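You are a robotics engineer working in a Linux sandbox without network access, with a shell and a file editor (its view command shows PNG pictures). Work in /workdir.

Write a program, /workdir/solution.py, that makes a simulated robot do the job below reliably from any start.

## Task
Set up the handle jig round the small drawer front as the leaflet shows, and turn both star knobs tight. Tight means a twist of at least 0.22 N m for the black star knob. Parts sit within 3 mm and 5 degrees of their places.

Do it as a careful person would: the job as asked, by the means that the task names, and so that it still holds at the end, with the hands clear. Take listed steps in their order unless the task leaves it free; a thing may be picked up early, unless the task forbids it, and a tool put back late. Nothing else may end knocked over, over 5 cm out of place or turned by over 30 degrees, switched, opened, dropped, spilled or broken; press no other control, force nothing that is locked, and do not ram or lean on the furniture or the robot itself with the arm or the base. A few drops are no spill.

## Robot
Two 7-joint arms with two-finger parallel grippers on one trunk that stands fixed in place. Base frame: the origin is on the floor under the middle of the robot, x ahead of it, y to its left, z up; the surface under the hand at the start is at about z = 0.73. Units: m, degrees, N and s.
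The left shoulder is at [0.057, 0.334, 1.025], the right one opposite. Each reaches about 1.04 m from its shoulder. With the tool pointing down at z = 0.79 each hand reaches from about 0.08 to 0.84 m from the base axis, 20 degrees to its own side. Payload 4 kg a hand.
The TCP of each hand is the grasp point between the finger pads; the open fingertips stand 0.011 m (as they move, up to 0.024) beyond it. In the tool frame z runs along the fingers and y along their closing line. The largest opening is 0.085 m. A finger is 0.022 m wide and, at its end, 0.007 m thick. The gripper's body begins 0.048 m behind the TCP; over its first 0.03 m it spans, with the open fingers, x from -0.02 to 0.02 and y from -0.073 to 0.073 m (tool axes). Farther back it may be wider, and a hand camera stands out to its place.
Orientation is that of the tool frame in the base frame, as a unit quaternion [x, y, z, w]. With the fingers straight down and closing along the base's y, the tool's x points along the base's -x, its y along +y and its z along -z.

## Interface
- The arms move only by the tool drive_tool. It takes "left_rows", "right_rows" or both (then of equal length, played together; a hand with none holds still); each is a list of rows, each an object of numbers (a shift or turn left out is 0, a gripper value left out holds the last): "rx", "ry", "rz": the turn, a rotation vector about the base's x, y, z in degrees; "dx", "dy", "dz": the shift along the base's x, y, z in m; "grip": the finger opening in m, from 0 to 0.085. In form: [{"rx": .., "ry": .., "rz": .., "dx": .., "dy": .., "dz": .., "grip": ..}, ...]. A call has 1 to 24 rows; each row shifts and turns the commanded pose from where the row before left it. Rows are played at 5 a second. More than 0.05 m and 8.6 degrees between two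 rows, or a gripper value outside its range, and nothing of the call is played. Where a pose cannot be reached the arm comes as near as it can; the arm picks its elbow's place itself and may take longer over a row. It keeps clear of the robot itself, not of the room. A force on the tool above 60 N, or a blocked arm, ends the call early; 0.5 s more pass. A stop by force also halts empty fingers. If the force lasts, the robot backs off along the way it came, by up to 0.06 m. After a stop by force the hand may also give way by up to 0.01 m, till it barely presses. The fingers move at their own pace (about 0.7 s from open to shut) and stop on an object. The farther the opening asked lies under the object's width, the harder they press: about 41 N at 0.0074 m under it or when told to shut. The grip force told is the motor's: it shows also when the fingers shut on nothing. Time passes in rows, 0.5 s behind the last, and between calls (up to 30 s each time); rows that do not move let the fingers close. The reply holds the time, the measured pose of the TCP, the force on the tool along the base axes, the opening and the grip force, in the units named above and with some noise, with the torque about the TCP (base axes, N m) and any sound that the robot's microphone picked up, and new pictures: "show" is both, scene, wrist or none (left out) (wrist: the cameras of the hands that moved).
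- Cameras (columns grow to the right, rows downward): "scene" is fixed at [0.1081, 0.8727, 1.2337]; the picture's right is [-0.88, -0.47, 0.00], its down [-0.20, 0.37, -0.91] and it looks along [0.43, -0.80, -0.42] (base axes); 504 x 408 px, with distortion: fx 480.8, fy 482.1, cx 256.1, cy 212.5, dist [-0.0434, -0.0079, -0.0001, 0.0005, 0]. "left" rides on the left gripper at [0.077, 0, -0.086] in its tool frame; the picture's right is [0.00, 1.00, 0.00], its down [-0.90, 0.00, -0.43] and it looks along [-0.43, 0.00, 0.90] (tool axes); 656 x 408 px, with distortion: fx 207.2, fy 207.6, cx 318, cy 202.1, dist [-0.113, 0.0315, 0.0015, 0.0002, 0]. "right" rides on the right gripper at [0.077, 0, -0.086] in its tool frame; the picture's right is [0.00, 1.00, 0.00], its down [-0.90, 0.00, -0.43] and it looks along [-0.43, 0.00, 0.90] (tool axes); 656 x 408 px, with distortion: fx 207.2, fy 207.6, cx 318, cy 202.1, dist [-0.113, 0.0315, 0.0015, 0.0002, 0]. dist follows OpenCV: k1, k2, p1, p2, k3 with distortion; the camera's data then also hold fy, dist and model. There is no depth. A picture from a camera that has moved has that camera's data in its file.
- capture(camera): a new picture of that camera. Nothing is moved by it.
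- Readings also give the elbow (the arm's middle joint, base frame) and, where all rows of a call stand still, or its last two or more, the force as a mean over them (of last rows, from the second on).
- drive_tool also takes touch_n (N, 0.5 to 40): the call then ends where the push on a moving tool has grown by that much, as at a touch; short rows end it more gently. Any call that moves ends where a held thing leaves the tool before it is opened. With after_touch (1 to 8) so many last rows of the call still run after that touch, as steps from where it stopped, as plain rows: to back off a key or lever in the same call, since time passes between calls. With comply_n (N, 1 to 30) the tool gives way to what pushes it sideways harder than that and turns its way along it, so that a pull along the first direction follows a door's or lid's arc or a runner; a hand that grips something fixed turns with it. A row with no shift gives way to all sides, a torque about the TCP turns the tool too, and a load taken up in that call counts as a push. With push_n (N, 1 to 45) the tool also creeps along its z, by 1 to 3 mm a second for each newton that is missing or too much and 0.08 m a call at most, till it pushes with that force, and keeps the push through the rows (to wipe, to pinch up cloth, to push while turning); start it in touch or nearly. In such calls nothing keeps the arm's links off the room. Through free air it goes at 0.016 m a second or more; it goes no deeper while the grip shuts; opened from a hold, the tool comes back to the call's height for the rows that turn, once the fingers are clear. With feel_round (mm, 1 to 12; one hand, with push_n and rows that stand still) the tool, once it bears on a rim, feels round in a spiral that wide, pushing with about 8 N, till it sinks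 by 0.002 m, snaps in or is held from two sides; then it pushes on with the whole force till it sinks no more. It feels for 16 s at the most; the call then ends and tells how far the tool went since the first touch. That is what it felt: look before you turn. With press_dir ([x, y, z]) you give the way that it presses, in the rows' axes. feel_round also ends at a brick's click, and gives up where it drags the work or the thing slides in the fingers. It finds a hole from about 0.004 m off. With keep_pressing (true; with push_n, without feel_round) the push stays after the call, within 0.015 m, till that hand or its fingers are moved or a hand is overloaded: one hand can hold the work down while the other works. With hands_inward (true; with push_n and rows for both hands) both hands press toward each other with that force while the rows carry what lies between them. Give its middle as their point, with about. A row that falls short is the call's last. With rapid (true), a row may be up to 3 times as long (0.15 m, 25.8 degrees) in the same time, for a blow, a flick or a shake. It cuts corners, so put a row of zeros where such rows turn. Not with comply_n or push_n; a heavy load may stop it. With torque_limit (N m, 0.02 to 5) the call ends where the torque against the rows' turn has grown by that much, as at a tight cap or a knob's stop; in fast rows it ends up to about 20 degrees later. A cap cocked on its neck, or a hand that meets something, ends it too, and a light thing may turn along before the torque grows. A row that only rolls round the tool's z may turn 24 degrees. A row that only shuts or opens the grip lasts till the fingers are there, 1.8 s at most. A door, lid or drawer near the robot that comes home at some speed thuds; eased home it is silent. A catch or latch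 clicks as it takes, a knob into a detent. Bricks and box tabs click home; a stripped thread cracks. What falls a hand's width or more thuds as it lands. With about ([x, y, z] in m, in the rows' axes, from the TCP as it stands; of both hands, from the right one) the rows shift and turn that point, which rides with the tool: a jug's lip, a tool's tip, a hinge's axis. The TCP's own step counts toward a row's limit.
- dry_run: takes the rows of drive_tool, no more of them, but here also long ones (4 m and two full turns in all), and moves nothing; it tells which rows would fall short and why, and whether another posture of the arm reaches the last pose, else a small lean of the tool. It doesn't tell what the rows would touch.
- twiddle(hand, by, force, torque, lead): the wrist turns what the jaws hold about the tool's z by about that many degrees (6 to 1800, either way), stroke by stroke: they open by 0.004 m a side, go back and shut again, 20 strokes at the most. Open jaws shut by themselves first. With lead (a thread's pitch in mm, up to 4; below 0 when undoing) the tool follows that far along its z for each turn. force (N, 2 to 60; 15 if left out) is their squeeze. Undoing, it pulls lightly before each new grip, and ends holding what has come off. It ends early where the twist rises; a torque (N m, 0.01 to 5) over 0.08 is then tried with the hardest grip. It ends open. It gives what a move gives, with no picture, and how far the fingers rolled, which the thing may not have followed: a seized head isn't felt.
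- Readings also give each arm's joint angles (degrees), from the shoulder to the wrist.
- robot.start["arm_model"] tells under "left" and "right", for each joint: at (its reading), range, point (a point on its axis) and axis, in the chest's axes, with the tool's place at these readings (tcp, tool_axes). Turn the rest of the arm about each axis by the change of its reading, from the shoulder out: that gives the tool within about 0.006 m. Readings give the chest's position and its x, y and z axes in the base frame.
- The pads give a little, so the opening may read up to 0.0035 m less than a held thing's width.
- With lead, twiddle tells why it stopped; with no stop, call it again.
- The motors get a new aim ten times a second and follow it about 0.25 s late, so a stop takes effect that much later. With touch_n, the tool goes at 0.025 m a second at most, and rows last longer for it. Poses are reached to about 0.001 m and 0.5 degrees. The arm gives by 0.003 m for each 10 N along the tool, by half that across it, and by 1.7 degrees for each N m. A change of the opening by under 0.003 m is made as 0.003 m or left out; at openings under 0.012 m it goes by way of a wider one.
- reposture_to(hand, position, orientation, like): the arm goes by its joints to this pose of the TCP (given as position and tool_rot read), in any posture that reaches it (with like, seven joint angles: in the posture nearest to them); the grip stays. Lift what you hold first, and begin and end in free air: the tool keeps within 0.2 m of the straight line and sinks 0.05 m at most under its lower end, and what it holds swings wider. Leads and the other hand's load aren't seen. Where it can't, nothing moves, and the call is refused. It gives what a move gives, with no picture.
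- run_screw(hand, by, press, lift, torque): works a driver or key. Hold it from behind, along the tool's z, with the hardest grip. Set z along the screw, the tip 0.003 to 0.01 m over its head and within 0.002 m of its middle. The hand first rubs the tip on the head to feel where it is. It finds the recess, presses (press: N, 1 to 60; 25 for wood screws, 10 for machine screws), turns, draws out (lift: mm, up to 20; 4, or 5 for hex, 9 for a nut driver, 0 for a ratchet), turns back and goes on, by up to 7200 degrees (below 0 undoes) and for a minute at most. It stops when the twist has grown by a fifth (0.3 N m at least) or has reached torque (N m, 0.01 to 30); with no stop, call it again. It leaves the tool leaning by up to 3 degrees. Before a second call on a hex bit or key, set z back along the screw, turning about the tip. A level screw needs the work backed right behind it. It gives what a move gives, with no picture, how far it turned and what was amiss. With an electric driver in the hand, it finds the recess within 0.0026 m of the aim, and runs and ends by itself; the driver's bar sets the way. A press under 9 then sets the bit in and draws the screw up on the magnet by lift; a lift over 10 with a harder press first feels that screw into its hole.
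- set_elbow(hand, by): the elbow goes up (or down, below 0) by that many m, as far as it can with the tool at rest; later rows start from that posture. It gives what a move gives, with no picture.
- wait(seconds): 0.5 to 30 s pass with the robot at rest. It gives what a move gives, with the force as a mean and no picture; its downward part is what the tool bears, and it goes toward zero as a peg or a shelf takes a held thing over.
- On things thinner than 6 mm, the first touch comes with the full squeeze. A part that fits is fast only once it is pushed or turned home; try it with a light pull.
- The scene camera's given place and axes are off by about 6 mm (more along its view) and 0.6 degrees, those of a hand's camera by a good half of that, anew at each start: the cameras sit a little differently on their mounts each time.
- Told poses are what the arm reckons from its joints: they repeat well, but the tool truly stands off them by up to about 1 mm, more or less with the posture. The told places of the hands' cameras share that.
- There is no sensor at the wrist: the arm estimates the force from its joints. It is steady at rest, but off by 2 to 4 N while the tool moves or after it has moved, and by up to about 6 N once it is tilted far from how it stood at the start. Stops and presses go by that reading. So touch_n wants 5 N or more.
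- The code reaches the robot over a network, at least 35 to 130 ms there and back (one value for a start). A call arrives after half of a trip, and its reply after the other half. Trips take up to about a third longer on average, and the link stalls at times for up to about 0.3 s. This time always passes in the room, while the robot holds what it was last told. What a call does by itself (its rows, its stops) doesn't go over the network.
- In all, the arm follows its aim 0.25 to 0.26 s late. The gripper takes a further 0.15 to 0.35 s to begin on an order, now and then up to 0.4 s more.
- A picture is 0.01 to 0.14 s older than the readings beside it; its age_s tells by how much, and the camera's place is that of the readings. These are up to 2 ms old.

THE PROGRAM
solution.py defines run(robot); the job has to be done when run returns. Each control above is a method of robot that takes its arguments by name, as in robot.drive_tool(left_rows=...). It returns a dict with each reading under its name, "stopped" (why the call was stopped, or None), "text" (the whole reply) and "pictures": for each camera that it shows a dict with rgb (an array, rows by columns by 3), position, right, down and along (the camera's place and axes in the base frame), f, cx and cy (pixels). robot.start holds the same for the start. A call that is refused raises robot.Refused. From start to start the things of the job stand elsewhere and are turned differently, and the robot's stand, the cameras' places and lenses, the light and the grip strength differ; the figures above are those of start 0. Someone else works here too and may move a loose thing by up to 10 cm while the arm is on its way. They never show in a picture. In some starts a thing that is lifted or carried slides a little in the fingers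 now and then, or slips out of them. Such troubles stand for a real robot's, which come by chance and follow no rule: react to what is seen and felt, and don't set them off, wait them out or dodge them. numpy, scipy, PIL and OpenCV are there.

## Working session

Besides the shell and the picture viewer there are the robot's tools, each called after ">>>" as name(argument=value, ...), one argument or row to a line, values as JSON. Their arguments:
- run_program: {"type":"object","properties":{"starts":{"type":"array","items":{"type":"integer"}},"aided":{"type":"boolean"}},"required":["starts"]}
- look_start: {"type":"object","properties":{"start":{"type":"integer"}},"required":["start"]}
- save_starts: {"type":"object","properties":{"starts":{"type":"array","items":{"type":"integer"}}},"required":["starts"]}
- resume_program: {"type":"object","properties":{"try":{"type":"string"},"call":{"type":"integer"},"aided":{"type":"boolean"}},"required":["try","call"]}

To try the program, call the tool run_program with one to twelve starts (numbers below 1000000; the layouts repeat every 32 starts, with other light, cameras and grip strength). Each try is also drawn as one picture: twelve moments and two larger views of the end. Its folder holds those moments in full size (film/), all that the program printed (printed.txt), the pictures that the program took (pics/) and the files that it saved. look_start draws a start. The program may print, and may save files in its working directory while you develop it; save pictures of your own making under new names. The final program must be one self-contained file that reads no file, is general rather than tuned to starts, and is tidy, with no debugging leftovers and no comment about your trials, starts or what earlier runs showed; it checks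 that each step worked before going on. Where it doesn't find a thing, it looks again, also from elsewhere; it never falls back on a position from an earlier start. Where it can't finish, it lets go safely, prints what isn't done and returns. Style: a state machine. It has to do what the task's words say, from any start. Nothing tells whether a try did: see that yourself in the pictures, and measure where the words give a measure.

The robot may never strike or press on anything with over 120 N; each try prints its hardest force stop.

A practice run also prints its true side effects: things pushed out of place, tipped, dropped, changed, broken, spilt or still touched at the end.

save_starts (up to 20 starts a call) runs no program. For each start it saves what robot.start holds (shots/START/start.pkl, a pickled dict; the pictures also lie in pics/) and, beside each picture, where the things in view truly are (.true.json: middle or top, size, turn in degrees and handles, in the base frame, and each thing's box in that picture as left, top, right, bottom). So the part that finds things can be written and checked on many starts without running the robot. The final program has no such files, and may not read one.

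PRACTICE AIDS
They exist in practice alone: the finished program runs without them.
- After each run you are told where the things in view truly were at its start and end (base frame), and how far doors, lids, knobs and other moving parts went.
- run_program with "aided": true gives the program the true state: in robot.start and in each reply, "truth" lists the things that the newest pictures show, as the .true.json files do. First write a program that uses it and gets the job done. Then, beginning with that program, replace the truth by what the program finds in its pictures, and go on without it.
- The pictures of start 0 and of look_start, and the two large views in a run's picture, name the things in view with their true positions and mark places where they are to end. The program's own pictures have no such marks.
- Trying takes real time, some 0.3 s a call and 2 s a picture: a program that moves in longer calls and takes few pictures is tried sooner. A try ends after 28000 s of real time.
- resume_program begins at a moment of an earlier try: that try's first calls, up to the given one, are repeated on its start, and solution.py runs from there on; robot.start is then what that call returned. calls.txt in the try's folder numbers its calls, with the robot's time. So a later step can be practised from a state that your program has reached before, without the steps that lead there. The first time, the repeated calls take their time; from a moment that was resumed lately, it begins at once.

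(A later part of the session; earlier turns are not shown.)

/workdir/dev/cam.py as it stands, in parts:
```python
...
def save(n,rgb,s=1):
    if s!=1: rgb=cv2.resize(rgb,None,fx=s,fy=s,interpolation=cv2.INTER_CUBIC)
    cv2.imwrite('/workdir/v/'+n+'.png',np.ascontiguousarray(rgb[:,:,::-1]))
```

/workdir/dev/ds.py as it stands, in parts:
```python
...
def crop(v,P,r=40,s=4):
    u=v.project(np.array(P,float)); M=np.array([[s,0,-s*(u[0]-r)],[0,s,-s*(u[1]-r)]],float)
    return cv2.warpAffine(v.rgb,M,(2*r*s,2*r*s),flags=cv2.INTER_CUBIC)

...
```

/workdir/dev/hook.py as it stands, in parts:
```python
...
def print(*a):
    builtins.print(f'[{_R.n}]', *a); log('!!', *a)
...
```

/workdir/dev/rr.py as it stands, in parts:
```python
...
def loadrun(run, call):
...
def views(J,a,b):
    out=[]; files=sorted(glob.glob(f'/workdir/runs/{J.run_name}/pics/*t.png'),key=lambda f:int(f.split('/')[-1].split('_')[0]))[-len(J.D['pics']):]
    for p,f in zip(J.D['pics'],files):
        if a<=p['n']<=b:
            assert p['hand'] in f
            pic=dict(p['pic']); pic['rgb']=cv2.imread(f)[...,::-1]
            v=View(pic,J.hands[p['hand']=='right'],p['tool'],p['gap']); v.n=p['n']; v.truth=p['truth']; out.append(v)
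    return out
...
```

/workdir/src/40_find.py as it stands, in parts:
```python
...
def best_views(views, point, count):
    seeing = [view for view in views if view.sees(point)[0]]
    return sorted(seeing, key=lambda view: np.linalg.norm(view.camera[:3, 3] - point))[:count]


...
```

>>> run_program(
  starts=[0,1,2,3,4,5,6,7,8,9,10,11],
  aided=true,
)

```text
start 0: the program ran to its end; ended at 1191 s after 657 calls; force stops 0; side effects: none; picture: runs/052_start0/film.png
truly, at the start (base frame, m): brass dog middle [0.433, 0.217, 0.747], turned 97.0 degrees; brass dog middle [0.355, 0.353, 0.747], turned -34.0 degrees; brass dog middle [0.746, 0.406, 0.747], turned -141.0 degrees; brass dog middle [0.434, 0.057, 0.747], turned -116.0 degrees; silver drill bush middle [0.456, 0.318, 0.741], turned 78.0 degrees; silver drill bush middle [0.455, 0.179, 0.741], turned 7.0 degrees; black drill bush middle [0.431, 0.27, 0.741], turned -174.0 degrees; small drawer front middle [0.46, -0.165, 0.739], turned -166.0 degrees; dowelled fence middle [0.603, -0.21, 0.749], turned -90.0 degrees; red guide bar middle [0.725, 0.06, 0.746], turned -90.0 degrees; spacer block middle [0.806, -0.317, 0.739], turned 66.0 degrees; thick washer middle [0.735, 0.355, 0.766], turned -90.0 degrees; spacer block middle [0.751, -0.136, 0.739], turned -57.0 degrees; thick washer middle [0.735, 0.295, 0.766], turned -90.0 degrees; black star knob middle [0.681, -0.138, 0.74], turned 97.0 degrees; black star knob middle [0.802, -0.254, 0.74], turned 76.0 degrees
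truly, at the end (base frame, m): brass dog middle [0.59, 0.156, 0.753], turned 95.0 degrees; brass dog middle [0.629, 0.005, 0.753], turned -175.0 degrees; brass dog middle [0.629, 0.115, 0.753], turned -34.0 degrees; silver drill bush middle [0.456, 0.318, 0.741], turned 78.0 degrees; silver drill bush middle [0.455, 0.179, 0.741], turned 7.0 degrees; black drill bush middle [0.431, 0.27, 0.741], turned -174.0 degrees; small drawer front middle [0.591, 0.051, 0.775], turned -93.0 degrees; dowelled fence middle [0.551, 0.06, 0.756], turned -90.0 degrees; red guide bar middle [0.725, 0.06, 0.746], turned -90.0 degrees; spacer block middle [0.806, -0.317, 0.739], turned 66.0 degrees; thick washer middle [0.735, 0.355, 0.766], turned -90.0 degrees; spacer block middle [0.751, -0.136, 0.739], turned -57.0 degrees; thick washer middle [0.735, 0.295, 0.766], turned -90.0 degrees; black star knob middle [0.681, -0.138, 0.74], turned 97.0 degrees; black star knob middle [0.802, -0.254, 0.74], turned 76.0 degrees; brass knob middle [0.51, 0.485, 0.753], turned 90.0 degrees
[116] The brass dog was not held as it should be.
[228] The brass dog was not held as it should be.
[452] The drawer front was not held as it should be.
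[556] No drawer front is to be seen.
[657] No drawer front is to be seen.
657 calls, 237 pics, 1810s

start 1: the program ran to its end; ended at 2910 s after 1366 calls; force stops 0; side effects: none; picture: runs/052_start1/film.png
truly, at the start (base frame, m): brass dog middle [0.43, 0.305, 0.747], turned 155.0 degrees; brass dog middle [0.432, 0.107, 0.747], turned 30.0 degrees; brass dog middle [0.391, 0.378, 0.747], turned -42.0 degrees; brass dog middle [0.444, 0.171, 0.747], turned 6.0 degrees; silver drill bush middle [0.474, 0.398, 0.741], turned -49.0 degrees; silver drill bush middle [0.617, 0.259, 0.741], turned 6.0 degrees; black drill bush middle [0.512, 0.253, 0.741], turned -110.0 degrees; small drawer front middle [0.389, -0.257, 0.739], turned 178.0 degrees; dowelled fence middle [0.472, -0.047, 0.746], turned 89.0 degrees; red guide bar middle [0.725, 0.06, 0.746], turned -90.0 degrees; spacer block middle [0.454, -0.17, 0.739], turned 132.0 degrees; thick washer middle [0.735, 0.355, 0.766], turned -90.0 degrees; spacer block middle [0.722, -0.189, 0.739], turned -119.0 degrees; thick washer middle [0.735, 0.295, 0.766], turned -90.0 degrees; black star knob middle [0.798, -0.178, 0.74], turned 110.0 degrees; black star knob middle [0.721, -0.338, 0.74], turned -160.0 degrees
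truly, at the end (base frame, m): brass dog middle [0.629, 0.115, 0.753], turned 34.0 degrees; brass dog middle [0.629, 0.005, 0.753], turned -63.0 degrees; silver drill bush middle [0.589, 0.124, 0.785], turned -85.0 degrees; silver drill bush middle [0.59, -0.004, 0.785], turned -24.0 degrees; black drill bush middle [0.589, 0.06, 0.785], turned -67.0 degrees; small drawer front middle [0.59, 0.059, 0.763], turned -89.0 degrees; dowelled fence middle [0.551, 0.06, 0.756], turned 90.0 degrees; red guide bar middle [0.59, 0.06, 0.779], turned -90.0 degrees; spacer block middle [0.589, 0.186, 0.763], turned 90.0 degrees; thick washer middle [0.59, -0.064, 0.786], turned -135.0 degrees; spacer block middle [0.59, -0.064, 0.763], turned -90.0 degrees; black star knob middle [0.59, 0.185, 0.799], turned 155.0 degrees; black star knob middle [0.59, -0.065, 0.799], turned -141.0 degrees; brass knob middle [0.51, 0.485, 0.753], turned 90.0 degrees; dark drawer middle [0.53, 0.553, 0.774], turned -90.0 degrees; brass knob middle [0.56, 0.485, 0.753], turned 90.0 degrees
[114] The brass dog was not held as it should be.
[233] The brass dog has been moved to where there is more room.
[289] Things round the brass dog are not where they were.
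[441] The fence was not held as it should be.
[577] The spacer block was not held as it should be.
[787] The black bush was not held as it should be.
[921] The silver bush was not held as it should be.
[1059] The washer was not held as it should be.
[1216] The star knob was not held as it should be.
[1366] The jig is set up and both knobs are tight.
1366 calls, 467 pics, 2248s

start 2: the program ran to its end; ended at 2757 s after 1312 calls; force stops 0; side effects: none; picture: runs/052_start2/film.png
truly, at the start (base frame, m): brass dog middle [0.497, 0.141, 0.747], turned 173.0 degrees; brass dog middle [0.481, 0.205, 0.747], turned 127.0 degrees; brass dog middle [0.39, 0.366, 0.747], turned 91.0 degrees; brass dog middle [0.388, 0.258, 0.747], turned 1.0 degrees; silver drill bush middle [0.792, 0.353, 0.741], turned 143.0 degrees; silver drill bush middle [0.673, 0.133, 0.741], turned 146.0 degrees; black drill bush middle [0.539, 0.223, 0.741], turned 17.0 degrees; small drawer front middle [0.523, -0.26, 0.739], turned -83.0 degrees; dowelled fence middle [0.422, -0.106, 0.746], turned 151.0 degrees; red guide bar middle [0.725, 0.06, 0.746], turned -90.0 degrees; spacer block middle [0.43, 0.098, 0.739], turned 128.0 degrees; thick washer middle [0.735, 0.355, 0.766], turned -90.0 degrees; spacer block middle [0.755, -0.313, 0.739], turned 1.0 degrees; thick washer middle [0.735, 0.295, 0.766], turned -90.0 degrees; black star knob middle [0.669, -0.169, 0.74], turned 102.0 degrees; black star knob middle [0.817, -0.221, 0.74], turned -138.0 degrees
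truly, at the end (base frame, m): brass dog middle [0.629, 0.115, 0.753], turned 117.0 degrees; brass dog middle [0.629, 0.006, 0.753], turned -25.0 degrees; silver drill bush middle [0.591, 0.123, 0.785], turned 121.0 degrees; silver drill bush middle [0.591, -0.004, 0.785], turned 87.0 degrees; black drill bush middle [0.59, 0.059, 0.785], turned -106.0 degrees; small drawer front middle [0.59, 0.06, 0.763], turned -90.0 degrees; dowelled fence middle [0.551, 0.06, 0.756], turned 90.0 degrees; red guide bar middle [0.591, 0.059, 0.779], turned -90.0 degrees; spacer block middle [0.589, 0.186, 0.763], turned -90.0 degrees; spacer block middle [0.59, -0.064, 0.763], turned 0.0 degrees; thick washer middle [0.589, -0.065, 0.786], turned -122.0 degrees; black star knob middle [0.59, -0.065, 0.799], turned 85.0 degrees; black star knob middle [0.59, 0.185, 0.799], turned -58.0 degrees; brass knob middle [0.51, 0.485, 0.753], turned 90.0 degrees; dark drawer middle [0.53, 0.553, 0.774], turned -90.0 degrees; brass knob middle [0.56, 0.485, 0.753], turned 90.0 degrees
[150] The brass dog was not held as it should be.
[253] Things round the brass dog are not where they were.
[363] The brass dog was not held as it should be.
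[535] The fence was not held as it should be.
[703] The spacer block was not held as it should be.
[838] The spacer block has been moved to where there is more room.
[926] The silver bush was not held as it should be.
[1102] The washer was not held as it should be.
[1312] The jig is set up and both knobs are tight.
1312 calls, 433 pics, 2302s

start 3: the program ran to its end; ended at 2745 s after 1304 calls; force stops 0; side effects: none; picture: runs/052_start3/film.png
truly, at the start (base frame, m): brass dog middle [0.761, 0.249, 0.747], turned 22.0 degrees; brass dog middle [0.605, 0.43, 0.747], turned -68.0 degrees; brass dog middle [0.45, 0.186, 0.747], turned -109.0 degrees; brass dog middle [0.451, 0.108, 0.747], turned 89.0 degrees; silver drill bush middle [0.463, 0.294, 0.741], turned -120.0 degrees; silver drill bush middle [0.503, 0.214, 0.741], turned -107.0 degrees; black drill bush middle [0.6, 0.239, 0.741], turned -107.0 degrees; small drawer front middle [0.385, -0.115, 0.739], turned -166.0 degrees; dowelled fence middle [0.729, -0.336, 0.746], turned -21.0 degrees; red guide bar middle [0.72, 0.075, 0.746], turned -77.0 degrees; spacer block middle [0.554, -0.141, 0.739], turned -2.0 degrees; thick washer middle [0.735, 0.355, 0.766], turned -90.0 degrees; spacer block middle [0.655, -0.192, 0.739], turned 150.0 degrees; thick washer middle [0.735, 0.295, 0.766], turned -90.0 degrees; black star knob middle [0.759, -0.166, 0.74], turned 84.0 degrees; black star knob middle [0.735, -0.231, 0.74], turned 151.0 degrees
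truly, at the end (base frame, m): brass dog middle [0.629, 0.005, 0.753], turned -93.0 degrees; brass dog middle [0.629, 0.115, 0.753], turned 103.0 degrees; silver drill bush middle [0.59, 0.123, 0.785], turned -131.0 degrees; silver drill bush middle [0.59, -0.004, 0.785], turned -64.0 degrees; black drill bush middle [0.59, 0.059, 0.785], turned -40.0 degrees; small drawer front middle [0.589, 0.06, 0.763], turned -90.0 degrees; dowelled fence middle [0.551, 0.06, 0.756], turned 90.0 degrees; red guide bar middle [0.59, 0.06, 0.779], turned -90.0 degrees; spacer block middle [0.591, -0.064, 0.763], turned 90.0 degrees; thick washer middle [0.59, -0.065, 0.786], turned -104.0 degrees; spacer block middle [0.591, 0.184, 0.763], turned -90.0 degrees; black star knob middle [0.59, 0.185, 0.799], turned -65.0 degrees; black star knob middle [0.59, -0.065, 0.799], turned 9.0 degrees; dark drawer middle [0.53, 0.553, 0.774], turned -90.0 degrees; brass knob middle [0.56, 0.485, 0.753], turned 90.0 degrees; brass knob middle [0.61, 0.485, 0.753], turned 90.0 degrees
[151] The brass dog was not held as it should be.
[300] The fence was not held as it should be.
[477] Things round the spacer block are not where they were.
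[632] The black bush was not held as it should be.
[747] The black bush has been moved to where there is more room.
[800] The silver bush was not held as it should be.
[952] The washer was not held as it should be.
[1089] The star knob was not held as it should be.
[1206] The star knob did not go in.
[1218] The star knob did not go in.
[1304] The jig is set up and both knobs are tight.
1304 calls, 438 pics, 2283s

start 4: the program ran to its end; ended at 2138 s after 978 calls; force stops 0; side effects: none; picture: runs/052_start4/film.png
truly, at the start (base frame, m): brass dog middle [0.421, 0.076, 0.747], turned 138.0 degrees; brass dog middle [0.621, 0.19, 0.747], turned 75.0 degrees; brass dog middle [0.325, 0.116, 0.747], turned 58.0 degrees; brass dog middle [0.835, 0.275, 0.747], turned -165.0 degrees; silver drill bush middle [0.516, 0.19, 0.741], turned 61.0 degrees; silver drill bush middle [0.487, 0.131, 0.74], turned -89.0 degrees; black drill bush middle [0.688, 0.209, 0.741], turned -73.0 degrees; small drawer front middle [0.421, -0.145, 0.739], turned -63.0 degrees; dowelled fence middle [0.679, -0.264, 0.746], turned 90.0 degrees; red guide bar middle [0.73, 0.011, 0.746], turned -91.0 degrees; spacer block middle [0.817, -0.356, 0.739], turned -3.0 degrees; thick washer middle [0.735, 0.305, 0.766], turned -90.0 degrees; spacer block middle [0.73, -0.344, 0.739], turned -172.0 degrees; thick washer middle [0.735, 0.245, 0.766], turned -90.0 degrees; black star knob middle [0.731, -0.176, 0.74], turned -152.0 degrees; black star knob middle [0.759, -0.255, 0.74], turned 112.0 degrees
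truly, at the end (base frame, m): brass dog middle [0.629, 0.065, 0.753], turned 147.0 degrees; brass dog middle [0.629, -0.045, 0.753], turned 159.0 degrees; silver drill bush middle [0.591, 0.074, 0.785], turned 57.0 degrees; silver drill bush middle [0.591, -0.054, 0.785], turned 102.0 degrees; black drill bush middle [0.591, 0.01, 0.785], turned -96.0 degrees; small drawer front middle [0.59, 0.01, 0.763], turned -90.0 degrees; dowelled fence middle [0.551, 0.01, 0.756], turned 90.0 degrees; red guide bar middle [0.591, 0.01, 0.779], turned -90.0 degrees; spacer block middle [0.59, 0.135, 0.763], turned -90.0 degrees; spacer block middle [0.59, -0.115, 0.763], turned 180.0 degrees; thick washer middle [0.591, -0.115, 0.786], turned 176.0 degrees; black star knob middle [0.59, -0.115, 0.799], turned 157.0 degrees; black star knob middle [0.59, 0.135, 0.799], turned -68.0 degrees; brass knob middle [0.51, 0.435, 0.753], turned 90.0 degrees; dark drawer middle [0.53, 0.503, 0.774], turned -90.0 degrees; brass knob middle [0.56, 0.435, 0.753], turned 90.0 degrees
[152] The brass dog was not held as it should be.
[380] The spacer block was not held as it should be.
[626] The washer was not held as it should be.
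[746] The washer has been moved to where there is more room.
[820] The star knob was not held as it should be.
[978] The jig is set up and both knobs are tight.
978 calls, 311 pics, 1748s

start 5: the program ran to its end; ended at 2121 s after 982 calls; force stops 0; side effects: none; picture: runs/052_start5/film.png
truly, at the start (base frame, m): brass dog middle [0.67, 0.418, 0.74], turned -172.0 degrees; brass dog middle [0.412, 0.049, 0.747], turned -111.0 degrees; brass dog middle [0.68, 0.151, 0.747], turned -3.0 degrees; brass dog middle [0.507, -0.023, 0.747], turned 155.0 degrees; silver drill bush middle [0.483, 0.248, 0.741], turned 112.0 degrees; silver drill bush middle [0.487, 0.434, 0.741], turned -123.0 degrees; black drill bush middle [0.452, 0.382, 0.741], turned 53.0 degrees; small drawer front middle [0.434, -0.188, 0.739], turned -32.0 degrees; dowelled fence middle [0.651, -0.307, 0.746], turned 95.0 degrees; red guide bar middle [0.725, 0.06, 0.746], turned -90.0 degrees; spacer block middle [0.535, -0.352, 0.739], turned 30.0 degrees; thick washer middle [0.735, 0.355, 0.766], turned -90.0 degrees; spacer block middle [0.716, -0.375, 0.739], turned -96.0 degrees; thick washer middle [0.735, 0.295, 0.766], turned -90.0 degrees; black star knob middle [0.661, -0.117, 0.74], turned 96.0 degrees; black star knob middle [0.717, -0.296, 0.74], turned 29.0 degrees
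truly, at the end (base frame, m): brass dog middle [0.629, 0.005, 0.753], turned -104.0 degrees; brass dog middle [0.628, 0.115, 0.753], turned -4.0 degrees; silver drill bush middle [0.591, -0.004, 0.785], turned 135.0 degrees; silver drill bush middle [0.591, 0.123, 0.785], turned -160.0 degrees; black drill bush middle [0.59, 0.059, 0.785], turned 13.0 degrees; small drawer front middle [0.59, 0.06, 0.763], turned -90.0 degrees; dowelled fence middle [0.551, 0.06, 0.756], turned 90.0 degrees; red guide bar middle [0.591, 0.059, 0.779], turned -90.0 degrees; spacer block middle [0.59, 0.185, 0.763], turned -180.0 degrees; black star knob middle [0.59, 0.185, 0.799], turned 72.0 degrees; brass knob middle [0.51, 0.485, 0.753], turned 90.0 degrees; dark drawer middle [0.53, 0.553, 0.774], turned -90.0 degrees; brass knob middle [0.56, 0.485, 0.753], turned 90.0 degrees; brass knob middle [0.61, 0.485, 0.753], turned 90.0 degrees; pale drawer middle [0.62, 0.553, 0.774], turned -90.0 degrees; pale drawer middle [0.53, 0.645, 0.774], turned -90.0 degrees
[155] The brass dog was not held as it should be.
[292] The brass dog has been moved to where there is more room.
[333] Things round the fence are not where they were.
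[499] The spacer block was not held as it should be.
[764] The washer was not held as it should be.
[884] The washer has been moved to where there is more room.
[982] The jig is set up and both knobs are tight.
982 calls, 310 pics, 1713s

start 6: the program ran to its end; ended at 2382 s after 1117 calls; force stops 0; side effects: none; picture: runs/052_start6/film.png
truly, at the start (base frame, m): brass dog middle [0.716, 0.33, 0.747], turned 120.0 degrees; brass dog middle [0.398, 0.162, 0.747], turned 61.0 degrees; brass dog middle [0.663, 0.319, 0.747], turned 54.0 degrees; brass dog middle [0.455, 0.022, 0.747], turned -88.0 degrees; silver drill bush middle [0.478, 0.326, 0.741], turned -178.0 degrees; silver drill bush middle [0.43, 0.103, 0.741], turned -49.0 degrees; black drill bush middle [0.687, -0.001, 0.74], turned 88.0 degrees; small drawer front middle [0.443, -0.33, 0.739], turned -135.0 degrees; dowelled fence middle [0.399, -0.19, 0.746], turned 174.0 degrees; red guide bar middle [0.725, -0.04, 0.746], turned -90.0 degrees; spacer block middle [0.441, -0.068, 0.739], turned 54.0 degrees; thick washer middle [0.735, 0.255, 0.766], turned -90.0 degrees; spacer block middle [0.729, -0.402, 0.739], turned 27.0 degrees; thick washer middle [0.735, 0.195, 0.766], turned -90.0 degrees; black star knob middle [0.734, -0.28, 0.74], turned 53.0 degrees; black star knob middle [0.824, -0.347, 0.74], turned 101.0 degrees
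truly, at the end (base frame, m): brass dog middle [0.628, -0.094, 0.753], turned 35.0 degrees; brass dog middle [0.629, 0.015, 0.753], turned -76.0 degrees; silver drill bush middle [0.591, -0.104, 0.785], turned 99.0 degrees; silver drill bush middle [0.59, 0.025, 0.785], turned -47.0 degrees; black drill bush middle [0.59, -0.039, 0.785], turned 43.0 degrees; small drawer front middle [0.591, -0.039, 0.763], turned -90.0 degrees; dowelled fence middle [0.551, -0.04, 0.756], turned -90.0 degrees; red guide bar middle [0.59, -0.04, 0.779], turned -90.0 degrees; spacer block middle [0.59, 0.086, 0.763], turned 180.0 degrees; spacer block middle [0.59, -0.164, 0.763], turned 0.0 degrees; thick washer middle [0.591, -0.165, 0.786], turned -126.0 degrees; black star knob middle [0.59, -0.165, 0.799], turned 0.0 degrees; black star knob middle [0.59, 0.085, 0.799], turned 151.0 degrees; dark drawer middle [0.53, 0.453, 0.774], turned -90.0 degrees; pale drawer middle [0.53, 0.545, 0.774], turned -90.0 degrees; pale drawer middle [0.62, 0.453, 0.774], turned -90.0 degrees
[138] The brass dog was not held as it should be.
[253] The brass dog has been moved to where there is more room.
[337] The fence was not held as it should be.
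[473] The drawer front was not held as it should be.
[589] The spacer block was not held as it should be.
[724] The spacer block has been moved to where there is more room.
[816] The silver bush was not held as it should be.
[931] The silver bush has been moved to where there is more room.
[966] The black bush has been moved to where there is more room.
[1117] The jig is set up and both knobs are tight.
1117 calls, 359 pics, 2017s

start 7: the program ran to its end; ended at 2509 s after 1154 calls; force stops 0; side effects: none; picture: runs/052_start7/film.png
truly, at the start (base frame, m): brass dog middle [0.712, 0.142, 0.747], turned 178.0 degrees; brass dog middle [0.455, 0.332, 0.747], turned 32.0 degrees; brass dog middle [0.383, 0.103, 0.747], turned -86.0 degrees; brass dog middle [0.712, 0.297, 0.747], turned -24.0 degrees; silver drill bush middle [0.652, 0.141, 0.741], turned -13.0 degrees; silver drill bush middle [0.491, 0.09, 0.741], turned 97.0 degrees; black drill bush middle [0.427, 0.231, 0.741], turned 170.0 degrees; small drawer front middle [0.529, -0.288, 0.739], turned -87.0 degrees; dowelled fence middle [0.603, -0.31, 0.749], turned -90.0 degrees; red guide bar middle [0.724, -0.038, 0.746], turned -86.0 degrees; spacer block middle [0.339, -0.254, 0.739], turned 131.0 degrees; thick washer middle [0.735, 0.255, 0.766], turned -90.0 degrees; spacer block middle [0.751, -0.361, 0.739], turned -151.0 degrees; thick washer middle [0.735, 0.195, 0.766], turned -90.0 degrees; black star knob middle [0.703, -0.26, 0.74], turned 80.0 degrees; black star knob middle [0.829, -0.313, 0.74], turned 142.0 degrees
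truly, at the end (base frame, m): brass dog middle [0.629, 0.015, 0.753], turned 163.0 degrees; brass dog middle [0.629, -0.094, 0.753], turned 10.0 degrees; silver drill bush middle [0.589, -0.103, 0.785], turned -40.0 degrees; silver drill bush middle [0.59, 0.025, 0.785], turned 61.0 degrees; black drill bush middle [0.589, -0.039, 0.785], turned 156.0 degrees; small drawer front middle [0.59, -0.04, 0.763], turned -90.0 degrees; dowelled fence middle [0.551, -0.039, 0.756], turned -90.0 degrees; red guide bar middle [0.589, -0.039, 0.779], turned 90.0 degrees; spacer block middle [0.59, -0.164, 0.763], turned -90.0 degrees; black star knob middle [0.59, 0.085, 0.799], turned -1.0 degrees; black star knob middle [0.59, -0.165, 0.799], turned 150.0 degrees; brass knob middle [0.51, 0.385, 0.753], turned 90.0 degrees; dark drawer middle [0.53, 0.453, 0.774], turned -90.0 degrees; brass knob middle [0.56, 0.385, 0.753], turned 90.0 degrees; pale drawer middle [0.53, 0.545, 0.774], turned -90.0 degrees; pale drawer middle [0.62, 0.453, 0.774], turned -90.0 degrees
[119] The brass dog was not held as it should be.
[361] The spacer block was not held as it should be.
[495] The guide bar was not held as it should be.
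[637] The silver bush was not held as it should be.
[754] The silver bush was not held as it should be.
[960] The star knob was not held as it should be.
[1154] The jig is set up and both knobs are tight.
1154 calls, 388 pics, 2294s

start 8: the program ran to its end; ended at 2162 s after 1022 calls; force stops 0; side effects: none; picture: runs/052_start8/film.png
truly, at the start (base frame, m): brass dog middle [0.531, 0.16, 0.747], turned 13.0 degrees; brass dog middle [0.388, 0.073, 0.747], turned 68.0 degrees; brass dog middle [0.625, 0.316, 0.747], turned 108.0 degrees; brass dog middle [0.686, 0.317, 0.747], turned 157.0 degrees; silver drill bush middle [0.465, 0.168, 0.741], turned -146.0 degrees; silver drill bush middle [0.468, 0.232, 0.741], turned -141.0 degrees; black drill bush middle [0.812, 0.225, 0.741], turned 145.0 degrees; small drawer front middle [0.398, -0.179, 0.739], turned 4.0 degrees; dowelled fence middle [0.66, -0.317, 0.746], turned 63.0 degrees; red guide bar middle [0.725, -0.039, 0.746], turned -93.0 degrees; spacer block middle [0.671, -0.439, 0.739], turned 178.0 degrees; thick washer middle [0.735, 0.255, 0.766], turned -90.0 degrees; spacer block middle [0.833, -0.319, 0.739], turned -5.0 degrees; thick washer middle [0.735, 0.195, 0.766], turned -90.0 degrees; black star knob middle [0.767, -0.227, 0.74], turned 95.0 degrees; black star knob middle [0.764, -0.335, 0.74], turned 117.0 degrees
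truly, at the end (base frame, m): brass dog middle [0.629, 0.015, 0.753], turned 52.0 degrees; brass dog middle [0.629, -0.095, 0.753], turned 82.0 degrees; silver drill bush middle [0.59, 0.024, 0.785], turned -159.0 degrees; silver drill bush middle [0.59, -0.105, 0.785], turned -160.0 degrees; black drill bush middle [0.59, -0.04, 0.785], turned 119.0 degrees; small drawer front middle [0.591, -0.04, 0.763], turned 90.0 degrees; dowelled fence middle [0.551, -0.04, 0.756], turned 90.0 degrees; red guide bar middle [0.59, -0.04, 0.779], turned -90.0 degrees; spacer block middle [0.59, -0.164, 0.763], turned 180.0 degrees; thick washer middle [0.59, -0.165, 0.786], turned -160.0 degrees; spacer block middle [0.591, 0.086, 0.763], turned 90.0 degrees; black star knob middle [0.59, 0.085, 0.799], turned 71.0 degrees; black star knob middle [0.59, -0.165, 0.799], turned 61.0 degrees; brass knob middle [0.51, 0.385, 0.753], turned 90.0 degrees; dark drawer middle [0.53, 0.453, 0.774], turned -90.0 degrees; brass knob middle [0.56, 0.385, 0.753], turned 90.0 degrees
[176] The brass dog was not held as it should be.
[346] The drawer front was not held as it should be.
[463] The spacer block was not held as it should be.
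[619] The guide bar was not held as it should be.
[807] The washer was not held as it should be.
[1022] The jig is set up and both knobs are tight.
1022 calls, 338 pics, 1884s

start 9: the program ran to its end; ended at 3203 s after 1577 calls; force stops 0; side effects: none; picture: runs/052_start9/film.png
truly, at the start (base frame, m): brass dog middle [0.556, 0.318, 0.747], turned 141.0 degrees; brass dog middle [0.386, 0.135, 0.747], turned 102.0 degrees; brass dog middle [0.867, 0.233, 0.747], turned 61.0 degrees; brass dog middle [0.665, 0.129, 0.747], turned -121.0 degrees; silver drill bush middle [0.825, 0.195, 0.741], turned -9.0 degrees; silver drill bush middle [0.671, 0.301, 0.741], turned 65.0 degrees; black drill bush middle [0.559, 0.157, 0.741], turned -135.0 degrees; small drawer front middle [0.424, -0.307, 0.739], turned -34.0 degrees; dowelled fence middle [0.654, -0.344, 0.746], turned -96.0 degrees; red guide bar middle [0.726, -0.02, 0.746], turned -86.0 degrees; spacer block middle [0.458, -0.15, 0.739], turned -76.0 degrees; thick washer middle [0.735, 0.255, 0.766], turned -90.0 degrees; spacer block middle [0.659, -0.226, 0.739], turned -40.0 degrees; thick washer middle [0.735, 0.195, 0.766], turned -90.0 degrees; black star knob middle [0.735, -0.247, 0.74], turned 94.0 degrees; black star knob middle [0.716, -0.384, 0.74], turned -1.0 degrees
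truly, at the end (base frame, m): brass dog middle [0.628, 0.015, 0.753], turned 120.0 degrees; brass dog middle [0.629, -0.095, 0.753], turned -120.0 degrees; silver drill bush middle [0.589, -0.104, 0.785], turned -44.0 degrees; silver drill bush middle [0.591, 0.024, 0.785], turned -8.0 degrees; black drill bush middle [0.59, -0.04, 0.785], turned -145.0 degrees; small drawer front middle [0.59, -0.039, 0.763], turned -90.0 degrees; dowelled fence middle [0.551, -0.04, 0.756], turned -90.0 degrees; red guide bar middle [0.59, -0.04, 0.779], turned -90.0 degrees; spacer block middle [0.59, -0.164, 0.763], turned -90.0 degrees; spacer block middle [0.591, 0.086, 0.763], turned 90.0 degrees; thick washer middle [0.59, -0.165, 0.786], turned -150.0 degrees; black star knob middle [0.59, -0.165, 0.799], turned 10.0 degrees; black star knob middle [0.59, 0.085, 0.799], turned -131.0 degrees; brass knob middle [0.51, 0.385, 0.753], turned 90.0 degrees; dark drawer middle [0.53, 0.453, 0.774], turned -90.0 degrees; brass knob middle [0.56, 0.385, 0.753], turned 90.0 degrees
[136] The brass dog was not held as it should be.
[324] The drawer front was not held as it should be.
[457] The spacer block was not held as it should be.
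[607] The guide bar was not held as it should be.
[708] The way to the guide bar is not clear.
[805] The way to the guide bar is not clear.
[951] The silver bush was not held as it should be.
[1087] The black bush was not held as it should be.
[1217] The washer was not held as it should be.
[1376] The star knob was not held as it should be.
[1577] The jig is set up and both knobs are tight.
1577 calls, 546 pics, 2722s

start 10: the program ran to its end; ended at 2747 s after 1295 calls; force stops 0; side effects: none; picture: runs/052_start10/film.png
truly, at the start (base frame, m): brass dog middle [0.437, 0.37, 0.747], turned 60.0 degrees; brass dog middle [0.453, 0.457, 0.747], turned -109.0 degrees; brass dog middle [0.88, 0.305, 0.747], turned 90.0 degrees; brass dog middle [0.443, 0.279, 0.747], turned 128.0 degrees; silver drill bush middle [0.476, 0.22, 0.741], turned -171.0 degrees; silver drill bush middle [0.49, 0.051, 0.741], turned -24.0 degrees; black drill bush middle [0.654, 0.247, 0.741], turned 38.0 degrees; small drawer front middle [0.467, -0.247, 0.739], turned 100.0 degrees; dowelled fence middle [0.716, -0.326, 0.746], turned -10.0 degrees; red guide bar middle [0.721, 0.056, 0.746], turned -90.0 degrees; spacer block middle [0.669, -0.222, 0.739], turned -85.0 degrees; thick washer middle [0.735, 0.355, 0.766], turned -90.0 degrees; spacer block middle [0.825, -0.237, 0.739], turned -166.0 degrees; thick washer middle [0.735, 0.295, 0.766], turned -90.0 degrees; black star knob middle [0.736, -0.149, 0.74], turned 97.0 degrees; black star knob middle [0.753, -0.265, 0.74], turned 82.0 degrees
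truly, at the end (base frame, m): brass dog middle [0.629, 0.115, 0.753], turned 35.0 degrees; brass dog middle [0.629, 0.005, 0.753], turned -172.0 degrees; silver drill bush middle [0.589, -0.005, 0.785], turned 98.0 degrees; silver drill bush middle [0.589, 0.124, 0.785], turned -43.0 degrees; black drill bush middle [0.589, 0.059, 0.785], turned 20.0 degrees; small drawer front middle [0.59, 0.06, 0.763], turned 90.0 degrees; dowelled fence middle [0.551, 0.06, 0.756], turned 90.0 degrees; red guide bar middle [0.589, 0.059, 0.779], turned -90.0 degrees; spacer block middle [0.59, -0.064, 0.763], turned -90.0 degrees; spacer block middle [0.59, 0.184, 0.763], turned 180.0 degrees; thick washer middle [0.59, -0.065, 0.786], turned -119.0 degrees; black star knob middle [0.59, 0.185, 0.799], turned 155.0 degrees; black star knob middle [0.59, -0.065, 0.799], turned -60.0 degrees; brass knob middle [0.51, 0.485, 0.753], turned 90.0 degrees; dark drawer middle [0.53, 0.553, 0.774], turned -90.0 degrees; brass knob middle [0.56, 0.485, 0.753], turned 90.0 degrees
[144] The brass dog was not held as it should be.
[324] The drawer front was not held as it should be.
[476] The spacer block was not held as it should be.
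[646] The silver bush was not held as it should be.
[763] The silver bush has been moved to where there is more room.
[794] The silver bush was not held as it should be.
[907] The silver bush was not held as it should be.
[1117] The star knob was not held as it should be.
[1295] The jig is set up and both knobs are tight.
1295 calls, 435 pics, 2261s

start 11: the program ran to its end; ended at 2354 s after 1248 calls; force stops 0; side effects: none; picture: runs/052_start11/film.png
truly, at the start (base frame, m): brass dog middle [0.411, 0.121, 0.747], turned 52.0 degrees; brass dog middle [0.477, 0.057, 0.747], turned -151.0 degrees; brass dog middle [0.312, 0.264, 0.747], turned 29.0 degrees; brass dog middle [0.728, 0.416, 0.747], turned 125.0 degrees; silver drill bush middle [0.476, 0.146, 0.741], turned 32.0 degrees; silver drill bush middle [0.492, 0.101, 0.741], turned -153.0 degrees; black drill bush middle [0.45, 0.212, 0.741], turned 151.0 degrees; small drawer front middle [0.448, -0.16, 0.739], turned 165.0 degrees; dowelled fence middle [0.859, -0.206, 0.746], turned -110.0 degrees; red guide bar middle [0.725, 0.06, 0.746], turned -90.0 degrees; spacer block middle [0.61, -0.114, 0.739], turned -69.0 degrees; thick washer middle [0.735, 0.355, 0.766], turned -90.0 degrees; spacer block middle [0.525, -0.368, 0.739], turned 176.0 degrees; thick washer middle [0.735, 0.295, 0.766], turned -90.0 degrees; black star knob middle [0.704, -0.17, 0.74], turned 156.0 degrees; black star knob middle [0.74, -0.262, 0.74], turned 122.0 degrees
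truly, at the end (base frame, m): brass dog middle [0.629, 0.115, 0.753], turned 56.0 degrees; brass dog middle [0.628, 0.005, 0.753], turned -163.0 degrees; brass dog middle [0.59, -0.035, 0.753], turned -48.0 degrees; brass dog middle [0.59, 0.156, 0.753], turned 123.0 degrees; silver drill bush middle [0.476, 0.146, 0.741], turned 32.0 degrees; silver drill bush middle [0.492, 0.101, 0.741], turned -153.0 degrees; black drill bush middle [0.45, 0.212, 0.741], turned 151.0 degrees; small drawer front middle [0.59, 0.06, 0.763], turned 90.0 degrees; dowelled fence middle [0.551, 0.06, 0.756], turned -90.0 degrees; red guide bar middle [0.685, 0.059, 0.75], turned -91.0 degrees; spacer block middle [0.591, 0.185, 0.763], turned -89.0 degrees; thick washer middle [0.735, 0.355, 0.766], turned -90.0 degrees; spacer block middle [0.591, -0.064, 0.763], turned -180.0 degrees; thick washer middle [0.735, 0.295, 0.766], turned -90.0 degrees; black star knob middle [0.704, -0.17, 0.74], turned 156.0 degrees; black star knob middle [0.74, -0.262, 0.74], turned 122.0 degrees
[117] The brass dog was not held as it should be.
[401] The guide bar was not held as it should be.
[504] The guide bar could not be taken as it lay.
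[613] The guide bar could not be taken as it lay.
[722] The guide bar could not be taken as it lay.
[828] The guide bar could not be taken as it lay.
[932] The guide bar could not be taken as it lay.
[1036] The guide bar could not be taken as it lay.
[1142] The guide bar could not be taken as it lay.
[1248] The guide bar could not be taken as it lay.
1248 calls, 454 pics, 2342s
```

```bash
cd /workdir; cat > dev/t35.py <<'E'
exec(open('/workdir/dev/rr.py').read())
run,a,z,name=sys.argv[1],int(sys.argv[2]),int(sys.argv[3]),sys.argv[4]; P=np.array(eval(sys.argv[5]))
J=loadrun(run,z); V=views(J,a,z); vs=best_views(V,P,6)
print([t for v in V[::-1] for t in (v.truth or []) if name in t['name']][0])
print(sheet if 0 else '',[v.n for v in vs])
ims=[crop(v,P,130,2) for v in vs]
save('v/x.png',np.vstack([np.hstack(ims[:3]),np.hstack(ims[3:])])) if 0 else cv2.imwrite('v/'+sys.argv[6]+'.png',np.vstack([np.hstack(ims[:3]),np.hstack(ims[3:])])[...,::-1])
E
python dev/t35.py 052_start0 452 556 "drawer front" "[.591,.051,.775]" f0; python dev/t35.py 052_start11 401 504 "guide bar" "[.685,.059,.75]" f11; grep -v "^  [0-9]" runs/052_start11/log.txt | sed -n '/INJECTED late guide/,+75p' | cut -c1-200
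```

```text
{'name': 'small drawer front', 'centre': [0.591, 0.051, 0.775], 'size': [0.17, 0.056, 0.018], 'yaw': -93.0, 'tilt': 17, 'foot_top_z': [0.754, 0.797]}
 [534, 553, 546, 527, 555, 542]
{'name': 'red guide bar', 'centre': [0.68, 0.062, 0.747], 'size': [0.29, 0.04, 0.012], 'yaw': -90.0, 'tilt': 141, 'foot_top_z': [0.73, 0.765]}
 [478, 495, 467, 471, 486, 490]
!! INJECTED late guide bar [596.9  64.5 833.8]
== recover @398 663s
!! The guide bar was not held as it should be.
== survey @401 665s
   > plan_route 5 z909
   > measure guide bar 0.04 off [-0.   0.8  0.2] [-0.5 -0.  -0.1]
     base 0.83 [589.3  60.3 742.3] [ 0.1  0.1 -0.1]
     rack 0.81 [628.8 325.4 742.2] [90.  -0.   0.1]
     fence stand 0.64 [ 601.1 -209.   739.2] [-0.   2.4  0.1]
     star knob 0.83 [ 703.7 -170.2  740.5] [48.4  0.   0. ]
     star knob 0.83 [ 739.3 -261.6  740.5] [85.5  0.   0. ]
     washer 0.86 [733.9 355.5 766. ] [-0. -0. -0.]
     washer 0.85 [734.1 295.6 766. ] [ 0. -0. -0.]
     silver bush 0.91 [475.4 146.4 741.5] [-0.  0. -0.]
     silver bush 0.89 [491.5 101.3 741.5] [-0.  0. -0.]
     black bush 0.76 [449.2 212.2 741.5] [-9.4  0.  -0. ]
     guide bar 0.58 [679.2  62.  747.4] [ 0.1 39.6 -0. ]
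== choose @498 909s
   plan left guide bar cost 0.63 pick [679.2  62.  779.8] [ 0.  -0.  90.1] open 38/54 goal [679.2  62.  747.4] [ 0.1 39.6 -0. ] slot False drop 0.0
== nudge @498 912s
   > plan_route 5 z1020
!! The guide bar could not be taken as it lay.
== survey @504 922s
   > plan_route 5 z825
   > measure guide bar 0.05 off [-0.1  0.2  0.5] [-0.2 -0.   0. ]
     base 0.83 [589.3  60.2 742.3] [ 0.1  0.1 -0.1]
     rack 0.81 [628.8 325.4 742.2] [90.  -0.   0.1]
     fence stand 0.64 [ 601.1 -209.   739.2] [-0.   2.4  0.1]
     star knob 0.86 [ 703.6 -170.1  740.5] [48.9 -0.   0. ]
     star knob 0.83 [ 739.3 -261.6  740.5] [85.6  0.   0. ]
     washer 0.85 [734.2 355.5 766. ] [-0. -0.  0.]
     washer 0.84 [734.2 295.6 766. ] [-0. -0. -0.]
     silver bush 0.90 [475.6 146.2 741.5] [ 0.  0. -0.]
     silver bush 0.90 [491.5 101.4 741.5] [ 0.  0. -0.]
     black bush 0.73 [449.3 212.2 741.5] [-1.  0. -0.]
     guide bar 0.63 [677.   60.5 748. ] [ 0.1 42.5  0. ]
== choose @607 1217s
   plan left guide bar cost 0.47 pick [677.1  30.5 778.9] [ 0.  -0.  90.1] open 38/54 goal [677.   60.5 748. ] [ 0.1 42.5  0. ] slot False drop 0.0
== nudge @607 1222s
   > plan_route 5 z1020
!! The guide bar could not be taken as it lay.
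== survey @613 1230s
   > plan_route 5 z837
   > measure guide bar 0.05 off [-0.3  0.2 -0.2] [-0.3 -0.1  0. ]
     base 0.83 [589.3  60.1 742.4] [ 0.   0.1 -0. ]
     rack 0.81 [628.8 325.4 742.2] [90.  -0.   0.1]
     fence stand 0.64 [ 601.1 -209.   739.2] [-0.   2.4  0.1]
     star knob 0.82 [ 739.5 -261.6  740.5] [14.4  0.  -0. ]
     star knob 0.81 [ 703.5 -170.2  740.5] [49.2 -0.   0. ]
     washer 0.85 [734.2 355.6 766. ] [ 0. -0. -0.]
     washer 0.84 [734.3 295.6 766. ] [ 0. -0. -0.]
     silver bush 0.89 [491.7 101.3 741.5] [ 0.  0. -0.]
     silver bush 0.89 [475.8 146.1 741.5] [ 0. -0. -0.]
     black bush 0.71 [449.2 212.2 741.5] [-1.2 -0.   0. ]
     guide bar 0.62 [677.8  59.1 747.8] [ 0.1 41.2  0.1]
== choose @716 1456s
   plan right guide bar cost 0.87 pick [677.8  53.3 780. ] [ 15.    0.  -89.9] open 38/54 goal [677.8  59.1 747.8] [ 0.1 41.2  0.1] slot False drop 0.0
== nudge @716 1460s
   > plan_route 5 z1020
!! The guide bar could not be taken as it lay.
== survey @722 1468s
   > plan_route 5 z825
   > measure guide bar 0.04 off [0.2 1.  0.5] [-0.4 -0.4 -0.1]
     base 0.83 [589.4  60.2 742.4] [ 0.1  0.1 -0. ]
     rack 0.81 [628.8 325.4 742.2] [90.  -0.   0.1]
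     fence stand 0.64 [ 601.1 -209.   739.2] [-0.   2.4  0.1]
     star knob 0.84 [ 703.7 -170.1  740.5] [49.  0.  0.]
     star knob 0.82 [ 739.2 -261.5  740.5] [84.8  0.   0. ]
     washer 0.85 [734.1 355.6 766. ] [-0. -0. -0.]
     washer 0.84 [734.2 295.6 766. ] [-0. -0.  0.]
     silver bush 0.90 [475.7 146.2 741.5] [-0.  0. -0.]
     silver bush 0.89 [491.7 101.5 741.5] [-0.1  0.  -0. ]
     black bush 0.75 [449.2 212.3 741.5] [-8.8  0.  -0. ]
     guide bar 0.62 [678.1  60.9 747.8] [ 0.1 41.   0.1]
== choose @822 1653s
   plan left guide bar cost 1.41 pick [678.1  60.9 778.4] [ 0.  -0.  90.1] open 38/54 goal [678.1  60.9 747.8] [ 0.1 41.   0.1] slot False drop 0.0
```

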